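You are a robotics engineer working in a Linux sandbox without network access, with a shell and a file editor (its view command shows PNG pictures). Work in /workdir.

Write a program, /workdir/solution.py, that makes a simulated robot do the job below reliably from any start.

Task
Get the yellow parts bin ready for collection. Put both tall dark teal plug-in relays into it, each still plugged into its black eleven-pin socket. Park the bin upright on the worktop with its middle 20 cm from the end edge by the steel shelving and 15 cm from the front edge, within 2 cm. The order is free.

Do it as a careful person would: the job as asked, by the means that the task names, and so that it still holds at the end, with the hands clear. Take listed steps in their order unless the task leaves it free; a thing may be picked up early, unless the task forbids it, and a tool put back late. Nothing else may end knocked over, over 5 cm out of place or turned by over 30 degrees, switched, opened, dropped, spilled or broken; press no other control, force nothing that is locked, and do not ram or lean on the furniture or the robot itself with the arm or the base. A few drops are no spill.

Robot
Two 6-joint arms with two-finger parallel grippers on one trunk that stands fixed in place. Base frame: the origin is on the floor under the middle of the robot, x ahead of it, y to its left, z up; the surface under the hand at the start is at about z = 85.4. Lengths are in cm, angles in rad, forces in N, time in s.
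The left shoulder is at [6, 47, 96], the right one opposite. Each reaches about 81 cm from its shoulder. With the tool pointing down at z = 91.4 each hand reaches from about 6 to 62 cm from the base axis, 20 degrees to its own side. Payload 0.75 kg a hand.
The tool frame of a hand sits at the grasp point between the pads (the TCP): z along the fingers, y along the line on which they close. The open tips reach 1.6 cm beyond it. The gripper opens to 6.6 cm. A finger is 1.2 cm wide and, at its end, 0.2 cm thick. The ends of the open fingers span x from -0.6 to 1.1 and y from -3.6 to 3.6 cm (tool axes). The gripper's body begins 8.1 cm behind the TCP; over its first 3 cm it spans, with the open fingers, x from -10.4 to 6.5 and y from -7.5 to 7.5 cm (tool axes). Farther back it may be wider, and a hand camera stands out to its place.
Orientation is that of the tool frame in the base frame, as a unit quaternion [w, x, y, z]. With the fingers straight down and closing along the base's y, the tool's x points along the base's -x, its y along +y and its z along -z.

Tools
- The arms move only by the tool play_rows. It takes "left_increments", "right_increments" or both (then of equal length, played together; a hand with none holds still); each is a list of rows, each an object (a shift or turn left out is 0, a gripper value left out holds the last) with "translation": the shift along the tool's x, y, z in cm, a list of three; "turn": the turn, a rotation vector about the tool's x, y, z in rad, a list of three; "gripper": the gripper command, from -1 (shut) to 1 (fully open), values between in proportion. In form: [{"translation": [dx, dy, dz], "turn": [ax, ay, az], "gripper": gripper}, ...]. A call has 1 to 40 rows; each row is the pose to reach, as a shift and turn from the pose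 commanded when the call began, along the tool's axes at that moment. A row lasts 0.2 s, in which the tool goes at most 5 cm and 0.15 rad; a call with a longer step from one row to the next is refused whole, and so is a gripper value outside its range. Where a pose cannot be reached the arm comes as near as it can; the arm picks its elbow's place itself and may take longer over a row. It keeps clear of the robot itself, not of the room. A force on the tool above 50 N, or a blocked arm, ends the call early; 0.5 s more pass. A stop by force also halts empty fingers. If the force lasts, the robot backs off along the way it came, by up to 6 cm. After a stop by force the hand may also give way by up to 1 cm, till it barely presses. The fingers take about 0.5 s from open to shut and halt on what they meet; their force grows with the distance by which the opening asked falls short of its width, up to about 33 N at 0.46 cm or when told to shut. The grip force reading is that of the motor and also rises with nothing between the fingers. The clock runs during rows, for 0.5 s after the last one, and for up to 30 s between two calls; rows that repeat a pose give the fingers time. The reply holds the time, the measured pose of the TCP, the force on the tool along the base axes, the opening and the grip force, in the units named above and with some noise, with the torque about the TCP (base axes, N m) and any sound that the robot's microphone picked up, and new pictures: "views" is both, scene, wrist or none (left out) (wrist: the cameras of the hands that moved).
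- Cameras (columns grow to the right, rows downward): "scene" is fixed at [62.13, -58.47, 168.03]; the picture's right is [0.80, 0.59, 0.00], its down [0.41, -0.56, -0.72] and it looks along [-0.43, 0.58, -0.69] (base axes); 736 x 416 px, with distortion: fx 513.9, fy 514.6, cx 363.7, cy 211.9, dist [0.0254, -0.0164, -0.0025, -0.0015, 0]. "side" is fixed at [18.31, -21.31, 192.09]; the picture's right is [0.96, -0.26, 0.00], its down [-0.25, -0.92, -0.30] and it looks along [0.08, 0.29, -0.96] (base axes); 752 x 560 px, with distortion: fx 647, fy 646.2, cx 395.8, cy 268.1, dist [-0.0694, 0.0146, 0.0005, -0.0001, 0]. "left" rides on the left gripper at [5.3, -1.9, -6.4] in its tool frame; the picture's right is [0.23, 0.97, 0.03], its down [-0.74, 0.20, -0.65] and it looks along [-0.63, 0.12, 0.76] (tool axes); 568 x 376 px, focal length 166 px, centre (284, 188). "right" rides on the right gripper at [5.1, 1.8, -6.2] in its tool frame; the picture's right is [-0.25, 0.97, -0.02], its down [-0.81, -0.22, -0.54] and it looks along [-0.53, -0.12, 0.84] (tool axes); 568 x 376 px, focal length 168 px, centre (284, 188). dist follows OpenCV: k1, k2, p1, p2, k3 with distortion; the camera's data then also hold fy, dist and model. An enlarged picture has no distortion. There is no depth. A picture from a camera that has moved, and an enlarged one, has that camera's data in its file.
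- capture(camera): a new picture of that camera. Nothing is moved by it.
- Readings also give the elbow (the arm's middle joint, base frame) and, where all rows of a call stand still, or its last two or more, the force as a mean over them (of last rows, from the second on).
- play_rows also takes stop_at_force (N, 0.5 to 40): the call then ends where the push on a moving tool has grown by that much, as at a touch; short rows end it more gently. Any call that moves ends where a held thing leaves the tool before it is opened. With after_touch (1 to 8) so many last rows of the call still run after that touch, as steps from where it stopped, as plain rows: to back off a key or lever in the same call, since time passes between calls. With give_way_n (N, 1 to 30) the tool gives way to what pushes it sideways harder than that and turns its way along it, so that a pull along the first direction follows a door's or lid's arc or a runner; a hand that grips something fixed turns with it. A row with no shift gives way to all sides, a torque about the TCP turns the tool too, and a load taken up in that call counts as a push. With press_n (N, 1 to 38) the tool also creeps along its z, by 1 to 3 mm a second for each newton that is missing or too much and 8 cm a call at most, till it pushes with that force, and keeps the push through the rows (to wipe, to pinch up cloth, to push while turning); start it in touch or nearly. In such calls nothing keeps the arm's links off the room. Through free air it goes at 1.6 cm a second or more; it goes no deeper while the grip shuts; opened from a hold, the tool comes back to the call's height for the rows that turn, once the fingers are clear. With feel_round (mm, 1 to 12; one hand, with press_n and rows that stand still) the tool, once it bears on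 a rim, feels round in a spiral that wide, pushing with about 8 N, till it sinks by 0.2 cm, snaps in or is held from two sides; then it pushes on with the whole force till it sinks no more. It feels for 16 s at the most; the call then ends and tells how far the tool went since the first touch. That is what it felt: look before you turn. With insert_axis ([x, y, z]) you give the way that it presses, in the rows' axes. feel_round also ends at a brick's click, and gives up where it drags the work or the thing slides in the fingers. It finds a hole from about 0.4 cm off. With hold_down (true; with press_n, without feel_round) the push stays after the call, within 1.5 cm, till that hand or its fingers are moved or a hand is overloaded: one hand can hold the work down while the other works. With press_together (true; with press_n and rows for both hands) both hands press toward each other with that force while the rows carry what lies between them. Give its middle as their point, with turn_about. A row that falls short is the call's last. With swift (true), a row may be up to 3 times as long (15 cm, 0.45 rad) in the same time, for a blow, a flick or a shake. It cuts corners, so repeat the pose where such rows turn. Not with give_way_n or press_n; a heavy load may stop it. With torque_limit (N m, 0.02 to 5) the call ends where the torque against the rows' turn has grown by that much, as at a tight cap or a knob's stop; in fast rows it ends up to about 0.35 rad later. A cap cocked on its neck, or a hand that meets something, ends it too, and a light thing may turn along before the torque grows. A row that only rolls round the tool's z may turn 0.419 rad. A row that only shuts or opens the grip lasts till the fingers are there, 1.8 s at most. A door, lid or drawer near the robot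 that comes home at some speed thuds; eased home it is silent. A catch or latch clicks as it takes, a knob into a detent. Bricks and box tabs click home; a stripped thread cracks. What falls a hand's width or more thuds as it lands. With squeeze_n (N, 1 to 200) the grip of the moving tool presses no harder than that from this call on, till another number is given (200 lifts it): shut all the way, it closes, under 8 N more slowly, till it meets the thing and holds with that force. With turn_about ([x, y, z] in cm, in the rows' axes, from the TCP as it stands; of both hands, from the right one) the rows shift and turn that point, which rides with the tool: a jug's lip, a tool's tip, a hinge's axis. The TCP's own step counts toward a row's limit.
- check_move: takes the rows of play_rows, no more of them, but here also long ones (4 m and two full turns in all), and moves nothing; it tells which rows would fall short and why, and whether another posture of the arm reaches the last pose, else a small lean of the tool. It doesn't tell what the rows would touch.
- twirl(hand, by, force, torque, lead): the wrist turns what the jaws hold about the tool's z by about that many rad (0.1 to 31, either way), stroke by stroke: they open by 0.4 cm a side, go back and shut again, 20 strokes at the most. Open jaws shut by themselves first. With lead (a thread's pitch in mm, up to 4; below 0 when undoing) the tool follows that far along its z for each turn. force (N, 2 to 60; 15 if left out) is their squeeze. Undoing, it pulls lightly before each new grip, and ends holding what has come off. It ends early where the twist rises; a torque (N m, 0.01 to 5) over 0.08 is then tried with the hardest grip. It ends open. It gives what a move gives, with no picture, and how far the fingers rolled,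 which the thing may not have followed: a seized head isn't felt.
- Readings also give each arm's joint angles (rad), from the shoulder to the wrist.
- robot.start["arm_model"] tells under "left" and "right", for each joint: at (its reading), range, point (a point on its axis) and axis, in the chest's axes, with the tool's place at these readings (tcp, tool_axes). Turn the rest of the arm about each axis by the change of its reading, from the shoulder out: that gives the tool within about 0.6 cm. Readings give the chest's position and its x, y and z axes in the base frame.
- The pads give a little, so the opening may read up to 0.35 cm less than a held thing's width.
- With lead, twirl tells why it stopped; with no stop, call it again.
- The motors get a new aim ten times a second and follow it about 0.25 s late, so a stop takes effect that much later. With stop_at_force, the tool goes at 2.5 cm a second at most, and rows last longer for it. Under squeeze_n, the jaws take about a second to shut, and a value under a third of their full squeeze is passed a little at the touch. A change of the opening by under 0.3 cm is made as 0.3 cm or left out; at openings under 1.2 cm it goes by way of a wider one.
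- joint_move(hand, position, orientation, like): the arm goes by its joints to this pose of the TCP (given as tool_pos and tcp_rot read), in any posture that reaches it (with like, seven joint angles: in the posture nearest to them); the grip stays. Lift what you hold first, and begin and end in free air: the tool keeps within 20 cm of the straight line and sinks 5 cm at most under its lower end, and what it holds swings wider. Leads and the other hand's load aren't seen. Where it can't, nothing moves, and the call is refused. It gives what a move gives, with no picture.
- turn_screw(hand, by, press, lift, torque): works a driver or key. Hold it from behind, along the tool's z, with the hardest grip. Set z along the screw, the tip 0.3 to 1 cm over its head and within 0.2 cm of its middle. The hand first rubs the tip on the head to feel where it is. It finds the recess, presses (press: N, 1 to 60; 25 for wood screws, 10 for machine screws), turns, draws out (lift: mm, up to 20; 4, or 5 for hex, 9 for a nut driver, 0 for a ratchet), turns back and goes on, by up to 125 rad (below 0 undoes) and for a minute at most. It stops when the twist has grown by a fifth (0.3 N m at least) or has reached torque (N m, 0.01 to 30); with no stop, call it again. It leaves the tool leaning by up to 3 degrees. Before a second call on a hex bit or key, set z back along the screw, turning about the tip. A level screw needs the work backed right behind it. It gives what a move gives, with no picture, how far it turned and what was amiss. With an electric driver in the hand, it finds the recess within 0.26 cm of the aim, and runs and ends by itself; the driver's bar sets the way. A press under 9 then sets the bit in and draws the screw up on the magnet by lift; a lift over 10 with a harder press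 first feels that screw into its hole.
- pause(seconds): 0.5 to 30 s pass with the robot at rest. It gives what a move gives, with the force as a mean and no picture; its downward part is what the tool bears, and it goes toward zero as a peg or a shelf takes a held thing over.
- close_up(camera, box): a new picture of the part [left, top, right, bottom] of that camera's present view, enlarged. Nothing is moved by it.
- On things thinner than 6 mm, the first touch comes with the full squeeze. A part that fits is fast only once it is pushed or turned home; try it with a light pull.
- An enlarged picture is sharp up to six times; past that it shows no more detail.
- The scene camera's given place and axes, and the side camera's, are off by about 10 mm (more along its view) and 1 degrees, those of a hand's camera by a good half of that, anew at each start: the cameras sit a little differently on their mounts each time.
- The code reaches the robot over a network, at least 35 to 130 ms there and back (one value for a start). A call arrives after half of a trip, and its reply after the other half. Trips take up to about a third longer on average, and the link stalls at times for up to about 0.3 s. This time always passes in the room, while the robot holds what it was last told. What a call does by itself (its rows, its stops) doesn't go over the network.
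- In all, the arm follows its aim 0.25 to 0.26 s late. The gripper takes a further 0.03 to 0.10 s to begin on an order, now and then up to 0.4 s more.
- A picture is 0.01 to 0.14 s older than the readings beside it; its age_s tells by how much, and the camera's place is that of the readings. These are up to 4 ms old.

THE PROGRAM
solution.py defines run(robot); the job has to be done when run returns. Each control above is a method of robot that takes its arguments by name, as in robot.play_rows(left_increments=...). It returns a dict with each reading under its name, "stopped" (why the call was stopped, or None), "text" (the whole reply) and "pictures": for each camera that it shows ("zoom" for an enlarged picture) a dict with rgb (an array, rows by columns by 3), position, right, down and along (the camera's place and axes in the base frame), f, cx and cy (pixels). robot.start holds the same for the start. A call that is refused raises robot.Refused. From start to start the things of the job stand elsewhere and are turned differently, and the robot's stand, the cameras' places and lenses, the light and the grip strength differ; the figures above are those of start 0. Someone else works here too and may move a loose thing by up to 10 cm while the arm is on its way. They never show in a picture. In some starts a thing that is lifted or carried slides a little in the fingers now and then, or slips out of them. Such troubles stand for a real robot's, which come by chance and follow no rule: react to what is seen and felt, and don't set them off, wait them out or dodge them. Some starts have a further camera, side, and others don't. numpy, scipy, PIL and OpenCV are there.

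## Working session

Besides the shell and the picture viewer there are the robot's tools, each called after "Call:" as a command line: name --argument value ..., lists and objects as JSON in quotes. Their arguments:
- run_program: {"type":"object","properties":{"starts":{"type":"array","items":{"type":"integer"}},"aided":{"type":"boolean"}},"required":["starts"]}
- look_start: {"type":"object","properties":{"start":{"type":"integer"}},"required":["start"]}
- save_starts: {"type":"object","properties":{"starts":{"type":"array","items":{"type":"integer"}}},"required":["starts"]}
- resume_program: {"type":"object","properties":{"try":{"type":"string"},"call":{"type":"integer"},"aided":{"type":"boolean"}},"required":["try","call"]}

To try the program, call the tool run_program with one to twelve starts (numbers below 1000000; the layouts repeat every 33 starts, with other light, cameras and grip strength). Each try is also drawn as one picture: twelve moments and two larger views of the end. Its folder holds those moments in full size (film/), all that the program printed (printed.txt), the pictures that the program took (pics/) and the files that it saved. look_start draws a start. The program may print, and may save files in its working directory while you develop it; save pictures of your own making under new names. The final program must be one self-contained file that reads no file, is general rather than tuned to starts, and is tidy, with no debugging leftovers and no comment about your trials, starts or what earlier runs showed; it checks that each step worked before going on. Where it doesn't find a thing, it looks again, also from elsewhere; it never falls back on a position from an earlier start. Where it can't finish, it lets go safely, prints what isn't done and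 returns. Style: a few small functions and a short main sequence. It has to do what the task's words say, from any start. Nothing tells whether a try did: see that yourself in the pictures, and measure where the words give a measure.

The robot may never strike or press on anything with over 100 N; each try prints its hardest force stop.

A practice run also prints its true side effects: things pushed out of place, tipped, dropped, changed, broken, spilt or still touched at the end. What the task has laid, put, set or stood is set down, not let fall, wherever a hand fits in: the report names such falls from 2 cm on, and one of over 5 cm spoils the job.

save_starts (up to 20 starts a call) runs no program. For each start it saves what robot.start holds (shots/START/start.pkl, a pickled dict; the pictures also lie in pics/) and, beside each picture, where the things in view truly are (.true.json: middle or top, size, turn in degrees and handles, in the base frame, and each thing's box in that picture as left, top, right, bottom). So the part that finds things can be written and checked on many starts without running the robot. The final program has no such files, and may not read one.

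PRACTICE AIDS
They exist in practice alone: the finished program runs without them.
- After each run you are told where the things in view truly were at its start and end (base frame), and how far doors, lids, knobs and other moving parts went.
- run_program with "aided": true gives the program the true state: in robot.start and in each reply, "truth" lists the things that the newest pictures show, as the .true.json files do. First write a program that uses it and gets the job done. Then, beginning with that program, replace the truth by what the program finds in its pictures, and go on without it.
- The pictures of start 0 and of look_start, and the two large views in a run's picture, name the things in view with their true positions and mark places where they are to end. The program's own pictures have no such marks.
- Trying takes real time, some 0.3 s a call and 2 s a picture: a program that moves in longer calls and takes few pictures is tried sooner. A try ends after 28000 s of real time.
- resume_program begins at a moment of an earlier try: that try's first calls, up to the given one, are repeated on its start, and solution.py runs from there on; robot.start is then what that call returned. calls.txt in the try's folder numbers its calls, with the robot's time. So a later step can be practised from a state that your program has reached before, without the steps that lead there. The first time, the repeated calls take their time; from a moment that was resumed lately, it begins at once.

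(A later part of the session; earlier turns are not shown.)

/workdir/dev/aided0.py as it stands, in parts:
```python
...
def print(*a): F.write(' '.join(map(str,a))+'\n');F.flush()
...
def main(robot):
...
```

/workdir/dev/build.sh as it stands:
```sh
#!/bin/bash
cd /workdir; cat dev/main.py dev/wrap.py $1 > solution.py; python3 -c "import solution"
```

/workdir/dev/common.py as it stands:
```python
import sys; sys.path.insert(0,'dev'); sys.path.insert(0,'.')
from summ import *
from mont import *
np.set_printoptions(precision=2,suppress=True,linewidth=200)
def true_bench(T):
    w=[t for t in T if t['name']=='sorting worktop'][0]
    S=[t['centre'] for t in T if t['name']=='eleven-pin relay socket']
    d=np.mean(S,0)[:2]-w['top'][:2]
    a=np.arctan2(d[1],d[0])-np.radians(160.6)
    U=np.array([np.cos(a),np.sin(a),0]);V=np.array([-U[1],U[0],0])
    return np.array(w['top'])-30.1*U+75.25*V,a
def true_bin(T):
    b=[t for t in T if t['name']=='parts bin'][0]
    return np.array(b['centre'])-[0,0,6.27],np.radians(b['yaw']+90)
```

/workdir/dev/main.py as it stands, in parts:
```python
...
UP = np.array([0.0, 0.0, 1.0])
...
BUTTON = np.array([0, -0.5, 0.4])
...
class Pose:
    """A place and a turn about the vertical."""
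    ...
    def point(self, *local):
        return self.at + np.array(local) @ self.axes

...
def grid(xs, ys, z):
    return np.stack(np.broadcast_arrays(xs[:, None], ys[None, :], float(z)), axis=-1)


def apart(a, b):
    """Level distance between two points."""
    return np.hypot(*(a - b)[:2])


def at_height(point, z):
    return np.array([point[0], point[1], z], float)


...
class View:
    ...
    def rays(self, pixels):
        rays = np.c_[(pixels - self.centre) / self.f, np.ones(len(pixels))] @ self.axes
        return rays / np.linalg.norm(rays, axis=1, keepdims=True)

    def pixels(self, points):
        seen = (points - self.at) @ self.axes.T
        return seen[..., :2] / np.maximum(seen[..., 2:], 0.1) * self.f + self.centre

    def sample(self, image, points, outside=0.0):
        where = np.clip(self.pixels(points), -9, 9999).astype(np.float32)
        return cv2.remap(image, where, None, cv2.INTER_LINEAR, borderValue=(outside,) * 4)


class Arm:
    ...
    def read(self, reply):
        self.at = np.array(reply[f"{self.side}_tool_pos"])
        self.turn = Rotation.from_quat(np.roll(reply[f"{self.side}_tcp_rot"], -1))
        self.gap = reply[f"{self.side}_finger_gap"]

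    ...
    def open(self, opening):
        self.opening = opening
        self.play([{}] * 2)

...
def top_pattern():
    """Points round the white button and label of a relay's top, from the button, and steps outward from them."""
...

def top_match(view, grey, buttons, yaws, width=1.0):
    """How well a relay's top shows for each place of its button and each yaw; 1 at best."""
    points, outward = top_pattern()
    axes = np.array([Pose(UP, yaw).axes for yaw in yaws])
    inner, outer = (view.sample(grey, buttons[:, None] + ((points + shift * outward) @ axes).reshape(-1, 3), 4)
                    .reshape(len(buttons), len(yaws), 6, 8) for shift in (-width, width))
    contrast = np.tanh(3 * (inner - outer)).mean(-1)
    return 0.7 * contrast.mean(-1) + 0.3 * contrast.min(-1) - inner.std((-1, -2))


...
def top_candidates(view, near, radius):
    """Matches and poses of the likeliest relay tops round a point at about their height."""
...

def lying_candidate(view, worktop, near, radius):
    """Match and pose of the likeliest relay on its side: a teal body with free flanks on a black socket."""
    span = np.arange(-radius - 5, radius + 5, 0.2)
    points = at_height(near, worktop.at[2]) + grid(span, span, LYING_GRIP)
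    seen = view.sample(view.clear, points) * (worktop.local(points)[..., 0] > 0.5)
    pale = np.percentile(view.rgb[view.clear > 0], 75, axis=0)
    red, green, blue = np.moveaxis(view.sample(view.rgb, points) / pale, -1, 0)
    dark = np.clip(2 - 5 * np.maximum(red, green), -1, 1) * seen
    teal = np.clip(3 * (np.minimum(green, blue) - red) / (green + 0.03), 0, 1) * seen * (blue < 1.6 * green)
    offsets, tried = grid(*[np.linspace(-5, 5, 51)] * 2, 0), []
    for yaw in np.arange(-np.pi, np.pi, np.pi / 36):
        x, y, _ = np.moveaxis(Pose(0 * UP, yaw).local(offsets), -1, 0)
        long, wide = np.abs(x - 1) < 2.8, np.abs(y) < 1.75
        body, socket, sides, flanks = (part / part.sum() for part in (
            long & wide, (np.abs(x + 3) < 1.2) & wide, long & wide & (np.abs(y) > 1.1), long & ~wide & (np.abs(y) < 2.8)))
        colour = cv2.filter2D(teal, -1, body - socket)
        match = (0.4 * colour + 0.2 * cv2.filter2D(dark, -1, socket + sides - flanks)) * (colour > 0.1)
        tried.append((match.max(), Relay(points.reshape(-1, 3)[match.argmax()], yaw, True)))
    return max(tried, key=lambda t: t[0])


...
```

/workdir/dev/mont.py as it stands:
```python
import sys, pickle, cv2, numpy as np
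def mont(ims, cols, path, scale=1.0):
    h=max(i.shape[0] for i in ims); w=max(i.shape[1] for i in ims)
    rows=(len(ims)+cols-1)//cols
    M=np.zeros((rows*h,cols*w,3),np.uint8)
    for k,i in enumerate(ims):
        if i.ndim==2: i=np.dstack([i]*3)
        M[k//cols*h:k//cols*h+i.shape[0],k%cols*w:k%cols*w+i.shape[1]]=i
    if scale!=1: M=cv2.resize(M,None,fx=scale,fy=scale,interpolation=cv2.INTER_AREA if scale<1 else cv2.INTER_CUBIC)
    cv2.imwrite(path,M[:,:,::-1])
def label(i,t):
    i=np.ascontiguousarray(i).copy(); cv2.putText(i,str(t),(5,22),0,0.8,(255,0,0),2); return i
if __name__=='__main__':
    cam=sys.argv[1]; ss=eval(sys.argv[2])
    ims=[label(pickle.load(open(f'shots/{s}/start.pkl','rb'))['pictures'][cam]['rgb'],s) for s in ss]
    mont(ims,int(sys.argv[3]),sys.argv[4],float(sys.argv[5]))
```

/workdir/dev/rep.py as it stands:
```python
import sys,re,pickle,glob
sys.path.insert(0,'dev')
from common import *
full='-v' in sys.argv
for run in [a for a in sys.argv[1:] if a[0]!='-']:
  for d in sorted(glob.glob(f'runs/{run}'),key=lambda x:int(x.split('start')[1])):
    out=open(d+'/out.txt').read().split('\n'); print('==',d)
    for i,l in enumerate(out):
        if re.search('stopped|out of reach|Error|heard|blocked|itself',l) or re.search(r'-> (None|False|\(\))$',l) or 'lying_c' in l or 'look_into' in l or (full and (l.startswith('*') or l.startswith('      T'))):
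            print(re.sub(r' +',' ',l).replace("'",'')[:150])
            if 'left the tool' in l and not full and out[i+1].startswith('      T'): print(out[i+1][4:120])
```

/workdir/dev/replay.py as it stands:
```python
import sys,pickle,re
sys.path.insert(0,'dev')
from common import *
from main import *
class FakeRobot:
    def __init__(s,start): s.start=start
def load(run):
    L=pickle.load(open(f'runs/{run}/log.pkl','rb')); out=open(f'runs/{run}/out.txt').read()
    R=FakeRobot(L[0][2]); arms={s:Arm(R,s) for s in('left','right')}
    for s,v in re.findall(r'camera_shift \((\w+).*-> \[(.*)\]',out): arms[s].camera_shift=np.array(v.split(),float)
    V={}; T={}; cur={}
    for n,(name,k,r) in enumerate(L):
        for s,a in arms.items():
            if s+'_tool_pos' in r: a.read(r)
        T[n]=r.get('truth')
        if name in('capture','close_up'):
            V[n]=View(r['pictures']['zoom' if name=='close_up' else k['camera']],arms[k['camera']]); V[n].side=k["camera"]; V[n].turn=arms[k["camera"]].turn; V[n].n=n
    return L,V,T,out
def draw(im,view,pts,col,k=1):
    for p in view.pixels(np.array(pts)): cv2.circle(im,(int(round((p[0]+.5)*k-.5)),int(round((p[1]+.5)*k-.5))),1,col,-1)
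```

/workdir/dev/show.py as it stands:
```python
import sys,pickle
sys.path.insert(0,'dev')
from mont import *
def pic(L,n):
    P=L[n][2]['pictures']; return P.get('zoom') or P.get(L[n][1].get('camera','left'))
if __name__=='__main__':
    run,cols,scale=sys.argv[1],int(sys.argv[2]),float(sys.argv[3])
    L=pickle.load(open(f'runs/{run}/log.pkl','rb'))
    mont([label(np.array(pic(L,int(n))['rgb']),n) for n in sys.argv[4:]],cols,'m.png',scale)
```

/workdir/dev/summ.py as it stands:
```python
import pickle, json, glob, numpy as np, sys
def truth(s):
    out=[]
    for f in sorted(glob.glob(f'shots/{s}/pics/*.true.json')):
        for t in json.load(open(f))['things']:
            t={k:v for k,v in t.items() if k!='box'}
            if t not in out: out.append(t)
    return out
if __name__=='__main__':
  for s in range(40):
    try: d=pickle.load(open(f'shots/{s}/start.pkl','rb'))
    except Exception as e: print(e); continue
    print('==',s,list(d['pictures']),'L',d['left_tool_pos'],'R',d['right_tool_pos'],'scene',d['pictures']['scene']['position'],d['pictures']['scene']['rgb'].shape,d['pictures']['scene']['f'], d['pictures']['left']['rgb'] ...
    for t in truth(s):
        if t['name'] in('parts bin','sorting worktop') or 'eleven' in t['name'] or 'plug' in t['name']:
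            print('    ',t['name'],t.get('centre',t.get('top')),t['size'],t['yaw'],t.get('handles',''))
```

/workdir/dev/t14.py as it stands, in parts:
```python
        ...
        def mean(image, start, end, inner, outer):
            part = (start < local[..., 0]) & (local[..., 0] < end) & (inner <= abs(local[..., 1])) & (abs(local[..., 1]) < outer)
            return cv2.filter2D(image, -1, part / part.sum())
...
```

```bash
cd /workdir && cat > dev/hang.py <<'E'
import sys,glob,pickle,re; sys.path.insert(0,'dev')
from common import *
# per carry: reading z above true top, socket bottom above true top
for d in sorted(sum([glob.glob('runs/'+a) for a in sys.argv[1:]],[])):
    L=pickle.load(open(d+'/log.pkl','rb')); c,a=true_bench(L[0][2]['truth']); print(d)
    line=[]
    for n,(name,k,r) in enumerate(L):
        if name!='play_rows': continue
        h='left' if 'left_increments' in k else 'right'
        if 2.9<r[h+'_finger_gap']<4.1 and k[h+'_increments'][0]['gripper']<0:
            p=np.array(r[h+'_tool_pos']); S=[np.array(t['centre']) for t in r['truth'] if t['name']=='eleven-pin relay socket']
            s=min(S,key=lambda s:np.hypot(*(s-p)[:2]))
            line.append((n,h[0],p[2]-c[2],s[2]-1.2-c[2]))
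        elif line:
            print('  ',line[0][:2],' '.join('%.1f/%.1f'%(x[2]-line[0][2],x[3]) for x in line[:4]+line[-2:]),'grip %.1f'%line[0][2]); line=[]
E
python3 dev/hang.py '011_*'
```

```text
runs/011_start13
   (60, 'r') 0.0/-0.0 4.3/0.1 0.0/-0.0 4.3/0.1 grip 6.5
   (79, 'r') 0.0/-0.0 4.1/4.1 4.1/3.9 3.1/2.8 0.2/-0.0 0.2/-0.0 grip 6.6
   (98, 'l') 0.0/-0.0 13.8/13.8 13.4/13.5 11.9/12.0 0.5/0.5 0.5/0.5 grip 6.2
   (132, 'r') 0.0/-0.0 3.9/3.9 3.4/3.2 2.0/1.8 0.3/0.1 0.3/0.1 grip 6.0
   (152, 'l') 0.0/-0.0 0.0/-0.0 grip 6.4
   (172, 'l') 0.0/-0.0 16.1/16.1 14.8/14.8 13.2/13.3 0.5/0.5 0.5/0.5 grip 6.5
runs/011_start18
   (82, 'r') 0.0/0.0 4.4/4.4 4.3/4.2 3.2/3.2 0.0/0.0 0.0/0.0 grip 6.2
   (102, 'l') 0.0/0.0 15.3/15.2 14.1/14.2 12.7/12.8 0.4/0.5 0.4/0.5 grip 6.4
   (137, 'r') 0.0/0.0 4.0/3.9 3.2/3.2 2.3/2.2 0.0/0.0 0.0/0.0 grip 6.2
   (158, 'l') 0.0/0.0 14.7/11.4 14.0/10.8 14.6/11.3 14.0/10.8 14.6/11.3 grip 6.0
runs/011_start2
   (59, 'r') 0.0/-0.0 4.0/4.0 4.3/4.4 3.3/3.4 -0.0/-0.0 -0.0/-0.0 grip 6.5
   (81, 'l') 0.0/-0.0 14.7/14.8 15.4/15.4 14.0/14.0 0.5/0.4 0.5/0.4 grip 5.8
   (116, 'r') 0.0/-0.0 3.6/3.7 3.2/3.3 2.1/2.2 -0.0/-0.0 -0.0/-0.0 grip 6.6
   (136, 'l') 0.0/-0.0 0.0/-0.0 grip 5.8
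   (184, 'l') 0.0/-0.0 16.7/16.7 14.5/14.4 13.0/13.0 0.5/0.4 0.5/0.4 grip 6.2
runs/011_start21
   (160, 'r') 0.0/0.0 3.9/3.9 5.3/5.0 4.7/1.0 -4.2/0.9 -4.2/0.9 grip 8.7
   (192, 'r') 0.0/0.7 2.7/3.3 3.5/3.7 2.7/2.4 1.8/1.0 1.8/1.0 grip 3.4
   (214, 'l') 0.0/1.0 14.7/15.8 14.0/15.2 12.1/13.3 2.1/3.2 2.1/3.2 grip 3.4
   (308, 'r') 0.0/0.7 2.7/3.5 3.4/4.0 2.1/2.7 0.1/0.7 0.1/0.7 grip 3.7
   (330, 'l') 0.0/0.7 13.0/13.5 16.0/17.1 14.5/15.6 2.1/4.3 2.1/4.2 grip 3.2
runs/011_start22
   (52, 'r') 0.0/0.0 3.9/3.8 4.2/4.3 2.9/3.0 -0.1/0.0 -0.1/0.0 grip 5.8
   (73, 'l') 0.0/0.0 15.0/15.0 15.4/15.4 15.5/15.5 0.4/0.4 0.4/0.4 grip 6.4
   (112, 'r') 0.0/0.0 5.4/5.4 6.5/6.6 5.6/5.7 -0.1/0.0 -0.1/0.0 grip 5.7
   (135, 'l') 0.0/0.0 14.1/14.1 13.7/13.6 12.3/12.3 0.4/0.4 0.4/0.4 grip 6.2
runs/011_start27
runs/011_start28
   (55, 'r') 0.0/-0.0 3.3/3.3 3.4/3.5 2.5/2.6 -0.1/-0.0 -0.1/-0.0 grip 5.7
   (77, 'l') 0.0/-0.0 16.2/16.2 14.1/14.3 12.8/13.0 0.2/0.4 0.2/0.4 grip 6.3
   (148, 'l') 0.0/0.4 15.2/15.6 14.6/15.0 13.1/13.5 -0.0/0.4 -0.0/0.4 grip 6.3
   (183, 'r') 0.0/-0.0 3.3/3.3 3.7/3.8 2.5/2.6 -0.2/-0.0 -0.2/-0.0 grip 5.9
   (232, 'l') 0.0/-0.0 15.0/15.0 13.3/13.5 14.5/14.7 0.2/0.4 0.2/0.4 grip 6.1
runs/011_start31
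   (54, 'r') 0.0/0.0 0.0/0.0 grip 5.8
   (72, 'r') 0.0/0.0 4.2/4.2 4.1/4.4 2.9/3.2 -0.3/0.0 -0.3/0.0 grip 5.8
   (92, 'l') 0.0/0.0 14.9/14.9 13.5/13.6 12.0/12.1 0.3/0.5 0.3/0.5 grip 6.4
   (128, 'r') 0.0/0.0 5.3/5.3 6.3/6.6 5.2/5.6 -0.4/0.0 -0.4/0.0 grip 5.5
   (150, 'l') 0.0/0.0 14.7/14.7 14.0/14.0 12.5/12.5 0.4/0.5 0.4/0.5 grip 6.6
```

```bash
cd /workdir && python3 dev/rep.py -v 011_start21 | sed -n '/look_into/,$p' | grep -v 'lying_c.*(-\?0.[01]' | grep -v 'see_bin\|hand_over' | cut -c1-130 | head -64; grep -A22 -m1 'hand_over' runs/011_start21/out.txt | tr -s ' '| cut -c1-130
```

```text
* look_into_bin (left) -> (<45.4 24.4 85.5 0d>, 1.40, <50.0 24.4 89.5 0d>)
* see_relays (V73) -> (<38.4 -23.0 91.7 92d>, <38.4 -18.9 92.3 91d>)
* find_relay (left) -> <38.4 -18.9 92.3 91d>
* see_relays (V75) -> (<38.6 -23.5 92.1 88d>)
* see_relays (V77) -> ()
* see_relays (V78) -> (<39.1 -23.7 93.0 88d>, <39.2 -19.9 93.6 87d>)
* see_relays (V80) -> ()
* see_relays (V81) -> ()
* take_relay (right) -> None
* lying_candidate (V86) -> (0.29, <39.4 -15.9 88.8 -85d L>)
* see_relays (V86) -> (<38.8 -23.1 92.7 91d>)
* lying_candidate (V88) -> (0.31, <37.4 -36.1 88.8 -175d L>)
* see_relays (V88) -> (<38.1 -18.8 91.9 91d>, <38.1 -22.9 91.3 91d>)
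* find_relay (left) -> <38.1 -18.8 91.9 91d>
* see_relays (V90) -> (<38.8 -19.6 92.7 88d>, <38.6 -23.6 92.1 88d>)
* see_relays (V92) -> ()
* see_relays (V93) -> (<38.9 -24.4 92.1 86d>)
* see_relays (V96) -> (<39.3 -20.0 93.7 88d>)
* see_relays (V98) -> (<38.8 -19.4 93.2 89d>, <38.7 -23.3 92.7 91d>)
* see_relays (V100) -> (<38.9 -24.2 92.0 89d>)
* see_relays (V103) -> (<39.1 -23.8 93.1 88d>, <39.3 -20.0 93.7 87d>)
* see_relays (V105) -> ()
* see_relays (V106) -> ()
* take_relay (right) -> None
* lying_candidate (V111) -> (0.24, <39.1 -22.5 88.8 -0d L>)
* see_relays (V111) -> (<38.8 -19.1 93.3 92d>)
* lying_candidate (V113) -> (0.30, <42.3 -37.3 88.8 -100d L>)
* see_relays (V113) -> (<38.1 -18.8 92.0 91d>, <38.2 -22.9 91.3 91d>)
* find_relay (left) -> <38.1 -18.8 92.0 91d>
* see_relays (V115) -> (<38.6 -23.5 92.0 88d>)
* see_relays (V117) -> (<39.0 -23.8 92.9 88d>, <39.2 -20.0 93.6 87d>)
* see_relays (V119) -> ()
* see_relays (V120) -> ()
* take_relay (right) -> None
* lying_candidate (V125) -> (0.28, <39.4 -15.3 88.8 -85d L>)
* see_relays (V125) -> (<38.8 -23.1 92.7 91d>)
* lying_candidate (V127) -> (0.33, <37.6 -36.1 88.8 -175d L>)
* see_relays (V127) -> (<38.1 -18.8 91.8 91d>, <38.2 -22.9 91.2 92d>)
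* find_relay (left) -> <38.1 -18.8 91.8 91d>
* see_relays (V129) -> (<38.8 -19.6 92.7 88d>, <38.6 -23.6 92.0 88d>)
* see_relays (V131) -> ()
* see_relays (V132) -> ()
* take_relay (right) -> None
* lying_candidate (V137) -> (0.35, <45.2 -38.1 88.8 -65d L>)
* see_relays (V137) -> (<45.2 -38.1 88.8 -65d L>, <38.7 -23.1 92.1 92d>, <38.6 -19.1 92.8 92d>)
* see_relays (V139) -> (<38.1 -18.9 91.3 92d>, <38.2 -23.1 90.6 92d>)
* find_relay (left) -> <38.1 -18.9 91.3 92d>
* see_relays (V141) -> (<38.8 -19.7 92.7 88d>, <38.6 -23.7 92.0 88d>)
* see_relays (V143) -> (<38.9 -24.4 92.0 87d>)
* see_relays (V146) -> ()
* see_relays (V147) -> (<39.1 -23.9 93.2 88d>, <39.3 -19.9 93.6 88d>)
* see_relays (V149) -> (<39.2 -24.7 92.9 88d>)
* see_relays (V151) -> (<39.2 -25.6 93.8 81d>)
* see_relays (V154) -> ()
* see_relays (V155) -> (<39.1 -25.8 93.9 79d>)
 T (elev, [39.0, -25.2, 86.5], -93.0, 0)
* take_relay (right) -> True
 T (elev, [38.7, -25.7, 90.4], -94.0, 2)
 T (elev, [40.1, 1.6, 87.5], -88.0, 72) (elev, [40.0, 4.0, 91.5], -85.0, 2)
 T (elev, [40.3, 2.7, 87.5], -86.0, 73) (elev, [40.1, 5.0, 91.2], -84.0, 8)
 T (elev, [40.4, 3.9, 87.4], -86.0, 73) (elev, [40.1, 6.0, 90.8], -84.0, 19)
 T (elev, [40.5, 4.1, 87.4], -86.0, 73) (elev, [40.1, 6.2, 90.8], -84.0, 19)
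* carry (right) -> False
 T (elev, [39.0, -8.6, 87.2], 92.0, 90) (elev, [39.1, -20.8, 91.8], -98.0, 73)
* hand_over_plan (left) -> (<38.2 3.8 92.3 91d>, 0.35)
 74 97.7 r [38.55, -18.84, 104.44] gap 6.6 0.0 Fz 6.1
* see_relays (V75) -> (<38.6 -23.5 92.1 88d>)
 76 99.7 r [38.84, -23.46, 104.32] gap 6.6 0.2 Fz 4.5
* see_relays (V77) -> ()
* see_relays (V78) -> (<39.1 -23.7 93.0 88d>, <39.2 -19.9 93.6 87d>)
 79 102.1 r [38.97, -23.66, 99.2] gap 6.6 0.1 Fz 7.2
* see_relays (V80) -> ()
* see_relays (V81) -> ()
* take_relay (right) -> None
 82 104.0 r [38.97, -23.66, 99.17] gap 6.6 0.0 Fz 7.1
 83 105.4 r [39.04, -23.65, 103.73] gap 6.6 0.1 Fz -8.8
 84 106.3 r [39.03, -23.65, 103.78] gap 6.6 0.0 Fz -8.3
 85 110.7 r [43.85, -27.69, 111.09] gap 6.6 0.0 Fz -11.9
* lying_candidate (V86) -> (0.29, <39.4 -15.9 88.8 -85d L>)
* see_relays (V86) -> (<38.8 -23.1 92.7 91d>)
 87 113.2 r [39.1, -20.0, 111.19] gap 6.6 0.1 Fz -9.8
* lying_candidate (V88) -> (0.31, <37.4 -36.1 88.8 -175d L>)
* see_relays (V88) -> (<38.1 -18.8 91.9 91d>, <38.1 -22.9 91.3 91d>)
* find_relay (left) -> <38.1 -18.8 91.9 91d>
* hand_over_plan (left) -> (<39.2 4.8 91.9 91d>, 0.35)
 89 118.6 r [38.28, -18.74, 104.16] gap 6.6 0.1 Fz 4.8
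* see_relays (V90) -> (<38.8 -19.6 92.7 88d>, <38.6 -23.6 92.1 88d>)
```

```bash
cd /workdir && python3 dev/show.py 011_start21 2 1 75 77 80 92 && cat > dev/t30.py <<'E'
import sys; sys.path.insert(0,'dev')
from replay import *
L,V,T,out=load('011_start21')
print(re.findall('camera_shift.*',out))
for n in (75,77,80,81,92):
    v=V[n]
    print(n,v.hand,[(round(float(m),2),p.at.round(1).tolist(),round(np.degrees(p.yaw))) for m,p in top_candidates(v,np.array([38.6,-21,94]),12)])
E
python3 dev/t30.py
```

```text
['camera_shift (left) -> [0.08 0.   0.02]', 'camera_shift (right) -> [ 0.69 -0.18 -0.8 ]']
75 [ 38.55 -18.84 104.44] [(0.92, [38.6, -23.5, 93.8], -2), (0.94, [38.8, -19.6, 94.5], -2), (0.39, [39.6, -22.3, 91.7], 115), (0.24, [33.5, -14.9, 92.5], -34)]
77 [ 38.84 -23.46 104.32] [(0.25, [38.8, -24.3, 95.7], 0), (0.34, [48.4, -11.5, 91.4], -30), (0.28, [38.8, -17.7, 93.3], -106), (0.31, [39.1, -26.0, 91.8], -1)]
80 [ 38.97 -23.66  99.2 ] [(0.56, [39.1, -24.9, 94.9], -1), (0.28, [40.2, -28.4, 94.7], -65), (0.3, [45.0, -17.4, 95.6], 67), (0.24, [44.7, -8.6, 92.1], -131)]
81 [ 38.97 -23.66  99.2 ] [(0.45, [39.0, -25.0, 95.0], -1), (0.37, [40.2, -28.3, 94.3], -64), (0.33, [45.3, -31.1, 92.7], -100), (0.35, [48.2, -18.4, 91.8], -98)]
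92 [ 38.81 -19.58  98.9 ] [(0.37, [39.0, -21.1, 95.2], -9), (0.27, [40.8, -19.0, 93.4], -81), (0.27, [38.8, -18.9, 93.2], -112), (0.49, [39.3, -18.0, 93.9], 177)]
```

View /workdir/m.png

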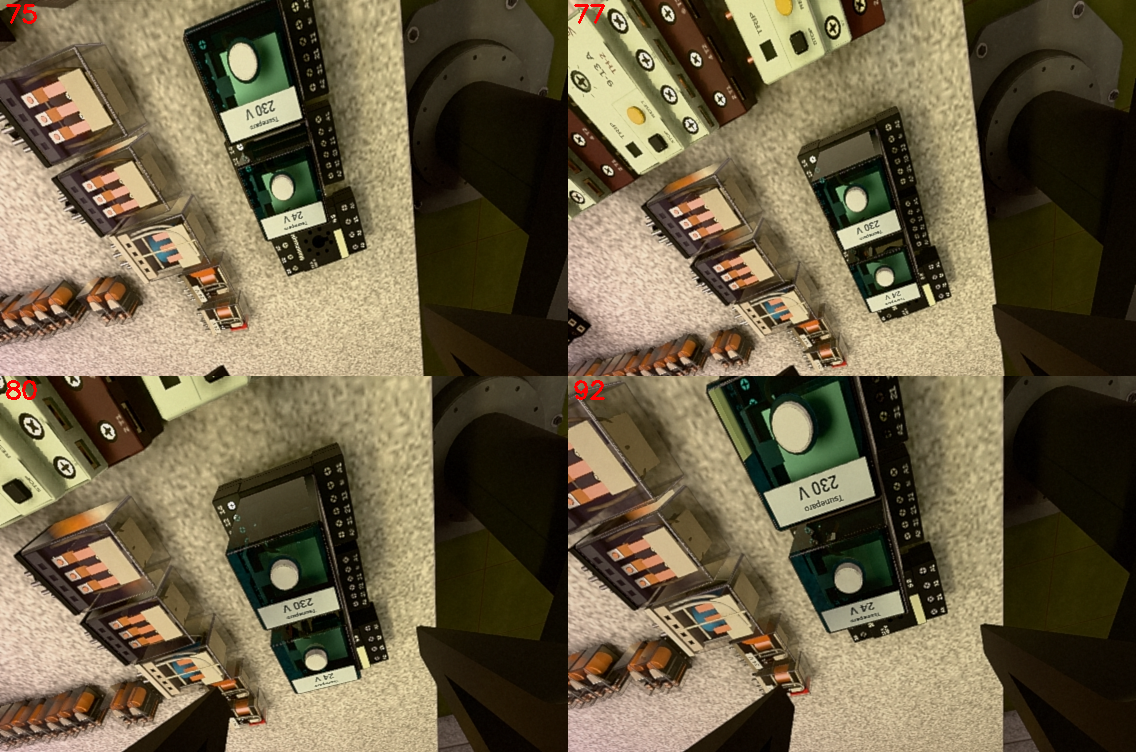

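```bash
cd /workdir && python3 dev/rep.py -v 011_start28 | grep 'look_into\|find_relay\|take_relay\|carry\|see_bin' | cut -c1-130; python3 dev/rep.py -v 011_start31 | grep -B3 -A6 'left the tool' | cut -c1-130; python3 dev/show.py 011_start28 3 0.75 40 98 102 134 255 290 2>&1 | tail -1
```

```text
* see_bin (V20) -> <43.0 19.4 84.7 -0d>
* see_bin (V22) -> <42.2 19.2 84.7 0d>
* see_bin (V24) -> <42.1 19.3 84.7 0d>
* see_bin (V43) -> <45.2 30.6 84.5 -2d>
* look_into_bin (left) -> (<45.2 30.6 84.5 -2d>, 2.00, <49.8 30.5 88.5 -2d>)
* find_relay (left) -> <34.5 -14.4 90.5 88d>
* take_relay (right) -> True
* carry (right) -> True
* take_relay (left) -> True
* see_bin (V80) -> <44.2 30.2 84.5 -2d>
* carry (left) -> True
* see_bin (V98) -> <45.2 30.7 84.6 -2d>
* look_into_bin (left) -> (<45.2 30.7 84.6 -2d>, 8.00, <40.8 30.8 88.6 -2d>)
* find_relay (left) -> <49.7 46.5 87.7 -110d L>
* see_bin (V110) -> <45.5 31.1 84.5 -2d>
* see_bin (V112) -> <44.6 30.9 84.5 -1d>
* see_bin (V114) -> <44.4 31.0 84.5 -1d>
* see_bin (V132) -> <46.2 38.8 84.2 -1d>
* look_into_bin (left) -> (<46.2 38.8 84.2 -1d>, 14.68, <41.8 38.9 88.2 -1d>)
* take_relay (left) -> True
* see_bin (V151) -> <46.1 38.5 84.3 -2d>
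* carry (left) -> True
* see_bin (V169) -> <46.1 38.5 84.4 -2d>
* look_into_bin (left) -> (<46.1 38.5 84.4 -2d>, 17.20, <50.7 38.3 88.4 -2d>)
* see_bin (V171) -> <46.0 38.5 84.5 -2d>
* look_into_bin (left) -> (<46.0 38.5 84.5 -2d>, 16.84, <50.6 38.3 88.5 -2d>)
* find_relay (left) -> <34.3 -18.4 90.5 87d>
* take_relay (right) -> True
* carry (right) -> True
* see_bin (V203) -> <46.7 39.2 84.1 -2d>
* see_bin (V205) -> <46.3 39.0 84.2 -2d>
* see_bin (V223) -> <45.1 30.6 84.4 -1d>
* look_into_bin (left) -> (<45.1 30.6 84.4 -1d>, 16.56, <49.7 30.5 88.4 -1d>)
* take_relay (left) -> True
* see_bin (V235) -> <42.6 30.2 84.4 -1d>
* see_bin (V238) -> <41.1 30.3 84.5 -1d>
* carry (left) -> True
* see_bin (V255) -> <45.2 30.6 84.5 -1d>
* look_into_bin (left) -> (<45.2 30.6 84.5 -1d>, 20.56, <51.6 30.5 88.5 -1d>)
* find_relay (left) -> <48.3 47.1 87.7 -125d L>
* see_bin (V267) -> <45.3 31.0 84.5 -1d>
* see_bin (V269) -> <44.4 30.9 84.5 -0d>
* see_bin (V271) -> <44.2 30.9 84.6 -0d>
* see_bin (V289) -> <45.8 38.7 84.5 -2d>
* look_into_bin (left) -> (<45.8 38.7 84.5 -2d>, 24.88, <52.2 38.6 88.5 -2d>)
* take_relay (left) -> None
* see_bin (V298) -> <45.8 38.8 84.6 -2d>
* look_into_bin (left) -> (<45.8 38.8 84.6 -2d>, 24.72, <52.2 38.6 88.6 -2d>)
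* see_bin (V306) -> <46.5 39.4 84.2 -2d>
* see_bin (V308) -> <46.0 39.2 84.3 -1d>
* see_relays (V49) -> (<32.2 -28.4 91.5 93d>, <32.5 -32.6 91.7 94d>)
 T (elev, [32.0, -27.7, 86.9], -86.0, 0)
* take_relay (right) -> True
 55 77.3 r [31.97, -28.57, 95.97] gap 0.0 26.3 Fz 0.8 stopped in row 4 (right hand): the held thing left the tool; the commanded 
 T (elev, [31.5, -28.0, 86.9], -87.0, 0)
* carry (right) -> False
* lying_candidate (V61) -> (0.28, <32.3 -48.1 89.2 170d L>)
* see_relays (V61) -> (<32.0 -33.2 91.8 93d>, <31.5 -29.3 91.5 91d>)
* lying_candidate (V63) -> (-0.00, <12.9 -43.5 89.2 -180d L>)
* see_relays (V63) -> (<31.7 -29.6 92.0 92d>, <32.2 -33.4 92.3 93d>)
TypeError: 'NoneType' object is not subscriptable
```

```bash
cd /workdir && python3 dev/show.py 011_start28 3 0.75 98 132 169 255 235 102; cp m.png m1.png;  python3 dev/show.py 011_start18 3 0.75 105 161 123; python3 -c "
from PIL import Image
a,b=Image.open('m1.png'),Image.open('m.png'); c=Image.new('RGB',(a.width,a.height+b.height)); c.paste(a,(0,0)); c.paste(b,(0,a.height)); c.save('m.png')"
```

```text
(no output)
```

View /workdir/m.png

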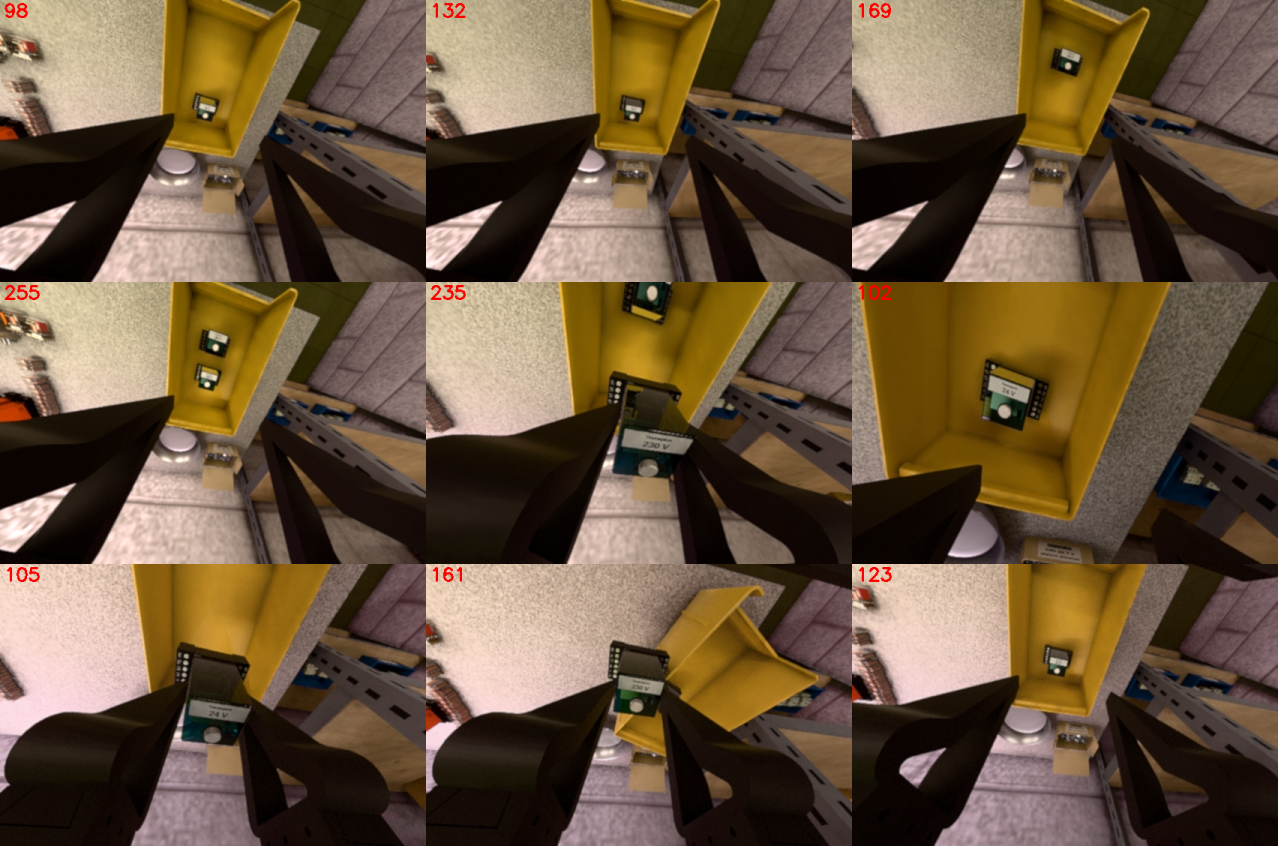

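```bash
cd /workdir && nproc && cat > dev/mkset.py <<'E'
import sys,glob; sys.path.insert(0,'dev')
from replay import *
from multiprocessing import Pool
def one(d):
    try: L,V,T,out=load(d[5:])
    except Exception as e: print(d,e); return []
    if not T[0]: return []
    c,a=true_bench(T[0]); res=[]; seen=set()
    for n,v in V.items():
        if L[n][0]!='close_up': continue
        S=[(np.array(t['centre']),t.get('tilt') or 0,t['yaw']) for t in T[n] or [] if t['name']=='eleven-pin relay socket']
        ray=v.rays(np.array([v.rgb.shape[1::-1]])/2)[0]; near=v.at+ray*(c[2]+6.4-v.at[2])/ray[2]
        if apart(near,v.hand)>4: near=at_height(v.hand,near[2])
        key=tuple(np.round(v.hand/0.7))+tuple(np.round(np.ravel([s[0] for s in S])))
        if key in seen: continue
        seen.add(key); v.rgb=v.rgb.astype(np.float16)
        res.append(dict(run=d[5:],n=n,v=v,near=near,S=S,c=c,a=a))
    return res
if __name__=='__main__':
    D=sum(Pool(4).map(one,sorted(d for d in glob.glob('runs/*') if glob.glob(d+'/log.pkl') and int(d[5:8])>=5)),[])
    print(len(D)); pickle.dump(D,open('dev/set.pkl','wb'))
E
python3 dev/mkset.py; cat > dev/t31.py <<'E'
import sys,time,os; sys.path.insert(0,'dev')
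os.environ['OMP_NUM_THREADS']='1'; os.environ['OPENBLAS_NUM_THREADS']='1'
from replay import *
from multiprocessing import Pool
cv2.setNumThreads(0)
D=pickle.load(open('dev/set.pkl','rb'))
def one(i):
    d=D[i]; v=d['v']; v.rgb=v.rgb.astype(np.float32); R=20 if v.hand[2]-d['c'][2]>23 else 12
    t=time.process_time(); C=top_candidates(v,at_height(d['near'],d['c'][2]+8.1),R); t=time.process_time()-t
    tr=[];used=set()
    for s,tilt,yaw in d['S']:
        top=s+[0,0,6.9]; px=v.pixels(top); h,w=v.rgb.shape[:2]
        m=[(float(m),p,j) for j,(m,p) in enumerate(C) if apart(p.at,top)<3.2]
        used|={j for *_,j in m}
        pad=3.5*v.f/np.linalg.norm(top-v.at)
        if tilt>5 or not(pad<px[0]<w-pad and pad<px[1]<h-pad) or np.abs(top-d['near'])[:2].max()>R-3 or not v.clear[int(px[1]),int(px[0])]: continue
        m=[x for x in m if x[0]>0.5 and apart(x[1].at,top)<2.7] or m
        b=min(m,key=lambda x:0.3*apart(x[1].at,top)-x[0]) if m else (0,Pose(top,0),0)
        tr.append((b[0],b[1].at-top))
    return tr,max([(float(m),p.at) for j,(m,p) in enumerate(C) if j not in used and abs(p.at[2]-d['c'][2]-8.1)<3.5]+[(0,UP)],key=lambda x:x[0]),t
if __name__=='__main__':
    R=Pool(4).map(one,range(len(D)))
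    tr=[(m,D[i]['run'],D[i]['n'],e) for i,r in enumerate(R) for m,e in r[0]]
    print(len(tr),'true pct',np.percentile([t[0] for t in tr],[0,1,3,5,10,50]),'time',np.mean([r[2] for r in R]))
    print([(round(t[0],2),t[1],t[2]) for t in sorted(tr,key=lambda t:t[0])[:12]])
    E=np.array([t[3] for t in tr if t[0]>0.6]); print('err',E.mean(0),E.std(0),np.abs(E).max(0))
    print('false',[(round(r[1][0],2),D[i]['run'],D[i]['n'],r[1][1].round().tolist()) for i,r in sorted(enumerate(R),key=lambda x:-x[1][1][0])[:6]])
E
time python3 dev/t31.py
```

```text
2
runs/005_start0 [Errno 2] No such file or directory: 'runs/005_start0/out.txt'
runs/006_start1 2
runs/006_start7 2
runs/006_start10 2
runs/006_start16 2
313
295 true pct [0.   0.   0.32 0.49 0.83 0.95] time 0.40603343776038325
[(0, '008_start6', 67), (0, '011_start21', 80), (0, '011_start21', 117), (0, '011_start21', 151), (0, '011_start21', 151), (0, '011_start21', 154), (0.25, '011_start21', 77), (0.25, '011_start21', 77), (0.27, '009_start9', 102), (0.33, '009_start0', 118), (0.34, '007_start1', 89), (0.35, '011_start21', 141)]
err [-0.01 -0.15 -0.1 ] [0.48 0.92 0.46] [1.77 3.04 2.64]
false [(0.5, '011_start21', 137, [42.0, -41.0, 95.0]), (0.49, '011_start21', 179, [35.0, -43.0, 95.0]), (0.49, '007_start2', 159, [51.0, -47.0, 97.0]), (0.48, '011_start21', 92, [39.0, -18.0, 94.0]), (0.46, '011_start21', 249, [56.0, -32.0, 96.0]), (0.45, '011_start21', 73, [53.0, -32.0, 93.0])]
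real	1m5.919s
user	1m53.217s
sys	0m15.089s
```

```bash
cd /workdir && cp dev/main.py dev/main_v3.py && python3 - <<'E'
s=open('dev/main.py').read()
a=s.index('def top_match('); b=s.index('def lying_candidate(')
s=s[:a]+'''def top_match(view, grey, buttons, axes, width=1.0, strict=1.0):
    """How well a relay's top shows for each place of its button and each set of axes; 1 at best."""
    points, outward = top_pattern()
    probes = buttons[..., None, :] + np.vstack([points - width * outward, points + width * outward]) @ axes
    values = view.sample(grey, probes.reshape(len(buttons), -1, 3), 4)
    inner, outer = np.moveaxis(values.reshape(len(buttons), -1, 2, 6, 8), 2, 0)
    contrast = np.tanh(3 * (inner - outer)).mean(-1)
    return contrast.mean(-1) - strict * (0.3 * (contrast.mean(-1) - contrast.min(-1)) + inner.std((-1, -2)))


def refine_tops(view, grey, buttons, yaws):
    """The best matches near rough ones, and their poses. The pattern's size tells the height.

    The pattern may tilt, as the hand does against its readings.
    """
    random, rows = np.random.default_rng(0), np.arange(len(buttons))
    rays = (buttons - view.at) / np.linalg.norm(buttons - view.at, axis=1, keepdims=True)
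    best = np.c_[buttons, yaws, 0 * yaws, 0 * yaws]
    for size in np.geomspace(1, 0.1, 20):
        steps = size * random.normal(size=(50, 7)) * [0.08, 0.08, 0, 0.07, 0.1, 0.1, 1]
        steps[0] = 0
        tried = best[:, None] + steps[:, :6]
        tried[..., :3] += steps[:, 6:] * rays[:, None]
        axes = Rotation.from_euler("zxy", tried[..., 3:].reshape(-1, 3)).inv().as_matrix().reshape(len(rows), -1, 3, 3)
        match, sharp = (top_match(view, grey, tried[..., :3], axes, width) for width in (1, 0.4))
        choice = (match + sharp - 2 * np.sum(tried[..., 4:] ** 2, axis=-1)).argmax(1)
        best, matches = tried[rows, choice], match[rows, choice]
    return [(match, Pose(Pose(x[:3], x[3]).point(*-BUTTON), x[3])) for match, x in zip(matches, best)]


def top_candidates(view, near, radius):
    """Matches and poses of the likeliest relay tops round a point at about their height, the best first."""
    grey = np.log(view.rgb.min(-1) + 25)
    span = np.arange(-radius, radius, 0.1)
    points = near + grid(span, span, BUTTON[2])
    spots = -ndimage.gaussian_laplace(view.sample(grey, points, 4), 3.2)
    spots[spots < ndimage.maximum_filter(spots, 7)] = 0
    rays = points.reshape(-1, 3)[np.argsort(-spots, axis=None)[:120]] - view.at
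    buttons = view.at + (rays[:, None] * np.linspace(0.85, 1.15, 5)[:, None]).reshape(-1, 3)
    yaws = np.arange(-np.pi, np.pi, np.pi / 24)
    match = top_match(view, grey, buttons[:, None], np.array([Pose(UP, yaw).axes for yaw in yaws]), 1.5, 0)
    likely = np.argsort(-match.max(1))[:20]
    return sorted(refine_tops(view, grey, buttons[likely], yaws[match[likely].argmax(1)]), key=lambda top: -top[0])


'''+s[b:]
open('dev/main.py','w').write(s)
E
sed -i 's/Pool(4)/Pool(2)/' dev/t31.py; time python3 dev/t31.py
```

```text
295 true pct [0.06 0.64 0.76 0.81 0.9  0.95] time 0.3175860704728432
[(0.06, '011_start21', 151), (0.45, '008_start12', 65), (0.57, '008_start6', 62), (0.64, '011_start28', 227), (0.7, '011_start31', 88), (0.73, '009_start0', 137), (0.74, '011_start31', 145), (0.74, '009_start0', 80), (0.76, '009_start0', 64), (0.76, '008_start5', 67), (0.78, '011_start21', 80), (0.78, '009_start0', 96)]
err [-0.   -0.07 -0.12] [0.46 0.94 0.43] [1.48 3.18 2.54]
false [(0.73, '011_start21', 268, [52.0, -60.0, 97.0]), (0.7, '011_start21', 253, [51.0, -59.0, 96.0]), (0.64, '011_start13', 68, [48.0, -45.0, 93.0]), (0.59, '011_start21', 183, [46.0, -13.0, 91.0]), (0.58, '011_start21', 86, [52.0, -37.0, 95.0]), (0.56, '011_start13', 123, [40.0, -30.0, 96.0])]
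real	0m51.536s
user	1m33.230s
sys	0m7.413s
```

```bash
cd /workdir && cat > dev/t32.py <<'E'
import sys; sys.path.insert(0,'dev')
from replay import *
D=pickle.load(open('dev/set.pkl','rb')); ims=[]
for spec in sys.argv[1:]:
    run,n,kind=spec.split(':'); d=[d for d in D if d['run']==run and d['n']==int(n)][0]; v=d['v']; v.rgb=v.rgb.astype(np.float32)
    R=20 if v.hand[2]-d['c'][2]>23 else 12
    C=top_candidates(v,at_height(d['near'],d['c'][2]+8.1),R)
    true=lambda p:any(apart(p.at,s[0])<3.2 for s in d['S'])
    m,p=[c for c in C if true(c[1])==(kind=='t')][0]
    x,y=v.pixels(p.at); r=5*v.f/np.linalg.norm(p.at-v.at); k=100/r
    im=cv2.warpAffine(v.rgb.clip(0,255).astype(np.uint8),np.array([[k,0,100-k*x],[0,k,100-k*y]]),(200,200))
    for q in v.pixels(p.at+(top_pattern()[0]+BUTTON)@p.axes): cv2.circle(im,(int(100+k*(q[0]-x)),int(100+k*(q[1]-y))),1,(255,0,0),-1)
    ims.append(label(im,'%s %.2f'%(kind,m)))
mont(ims,6,'m.png',1)
E
python3 dev/t32.py 008_start12:65:t 008_start6:62:t 011_start28:227:t 011_start31:88:t 009_start0:137:t 011_start21:151:t 011_start21:268:f 011_start21:253:f 011_start13:68:f 011_start21:183:f 011_start21:86:f 011_start13:123:f
```

```text
(no output)
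```

View /workdir/m.png

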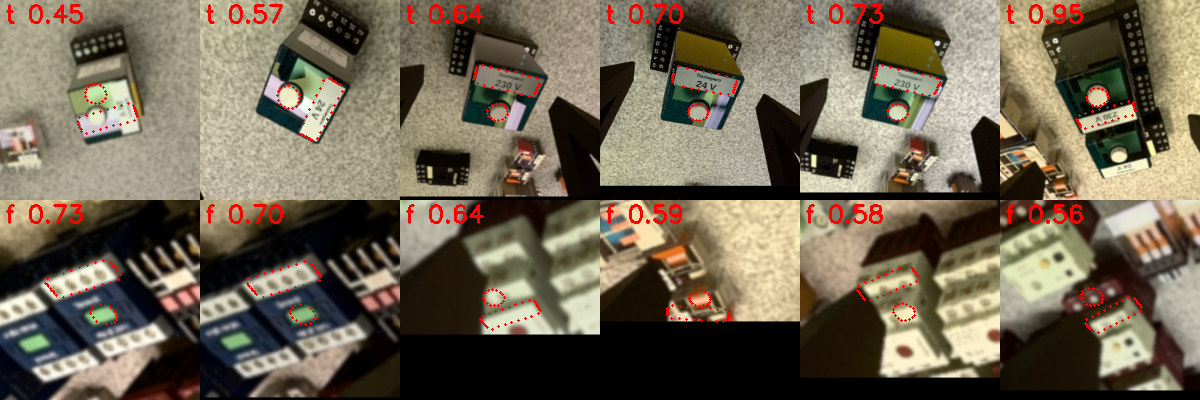

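```bash
cd /workdir && cat > dev/t33.py <<'E'
import sys,glob; sys.path.insert(0,'dev')
from replay import *
ims=[]
for d in sorted(glob.glob('runs/011*')+glob.glob('runs/009*')):
    L,V,T,out=load(d[5:]); s1=[];s2=[]
    for n,v in V.items():
        if L[n][0]=='capture' and 2.9<L[n-1][2].get(v.side+'_finger_gap',0)<4.1:
            m,p=top_candidates(v,v.hand-0.8*UP,3)[0]; s1.append('%d:%.2f/%.1f'%(n,m,p.at[2]-v.hand[2]))
    last=None
    for n,x,y,z,yaw in re.findall(r'see_bin \(V(\d+)\) -> <(\S+) (\S+) (\S+) (\S+)d>\n\* look_into',out):
        v=V[int(n)]; box=Pose([float(x),float(y),float(z)],np.radians(float(yaw)))
        floor = grid(np.arange(-10, 10.1, 0.2), np.arange(-6, 6.1, 0.2), 4); points=box.at+floor@box.axes
        red,green,blue=np.moveaxis(v.sample(v.rgb,points),-1,0)
        yel=(np.minimum(red,green)-blue)/(red+20)
        taken=((yel<0.5*np.median(yel))|(red<0.3*np.median(red)))&(v.sample(v.clear,points)>0)
        k=sum(1 for t in T[int(n)] if t['name']=='eleven-pin relay socket' and apart(np.array(t['centre']),box.at)<9)
        s='%d:%.0f'%(k,taken.sum()*.04)
        if s!=last: s2.append(s); ims.append(np.hstack([v.sample(v.rgb,points),np.dstack([taken*255]*3)]).astype(np.uint8)) if k else 0
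        last=s
    print(d[5:],s1,' '.join(s2))
mont(ims[:30],6,'m.png',1.5)
E
python3 dev/t33.py
```

```text
009_start0 [] 0:0 1:25 1:24 2:43
009_start11 [] 0:0 1:23 1:22 2:42
009_start2 [] 0:0
009_start4 [] 0:0 0:1 1:27 1:26 2:46
009_start9 [] 0:0 1:25 1:24 2:44
011_start13 ['101:0.52/1.2', '175:0.50/0.6'] 0:0 1:24 2:42
011_start18 ['105:0.82/1.4', '161:0.93/-1.4'] 0:0 1:23 1:22
011_start2 ['84:0.31/0.9', '187:0.30/0.5'] 0:0 1:27 1:26 1:27 2:47
011_start21 ['217:0.25/-2.0', '333:0.35/-3.1'] 0:0 1:22 2:50
011_start22 ['76:0.91/1.3', '79:0.87/1.3', '138:0.38/0.6'] 0:0 1:25 2:45
011_start27 [] 0:0
011_start28 ['80:0.42/1.3', '151:0.34/-1.1', '235:0.41/-1.7', '238:0.32/0.7'] 0:0 1:17 1:22 1:19 2:34 2:38
011_start31 ['95:0.41/0.4', '153:0.81/1.6'] 0:0 1:25 1:26 2:46
```

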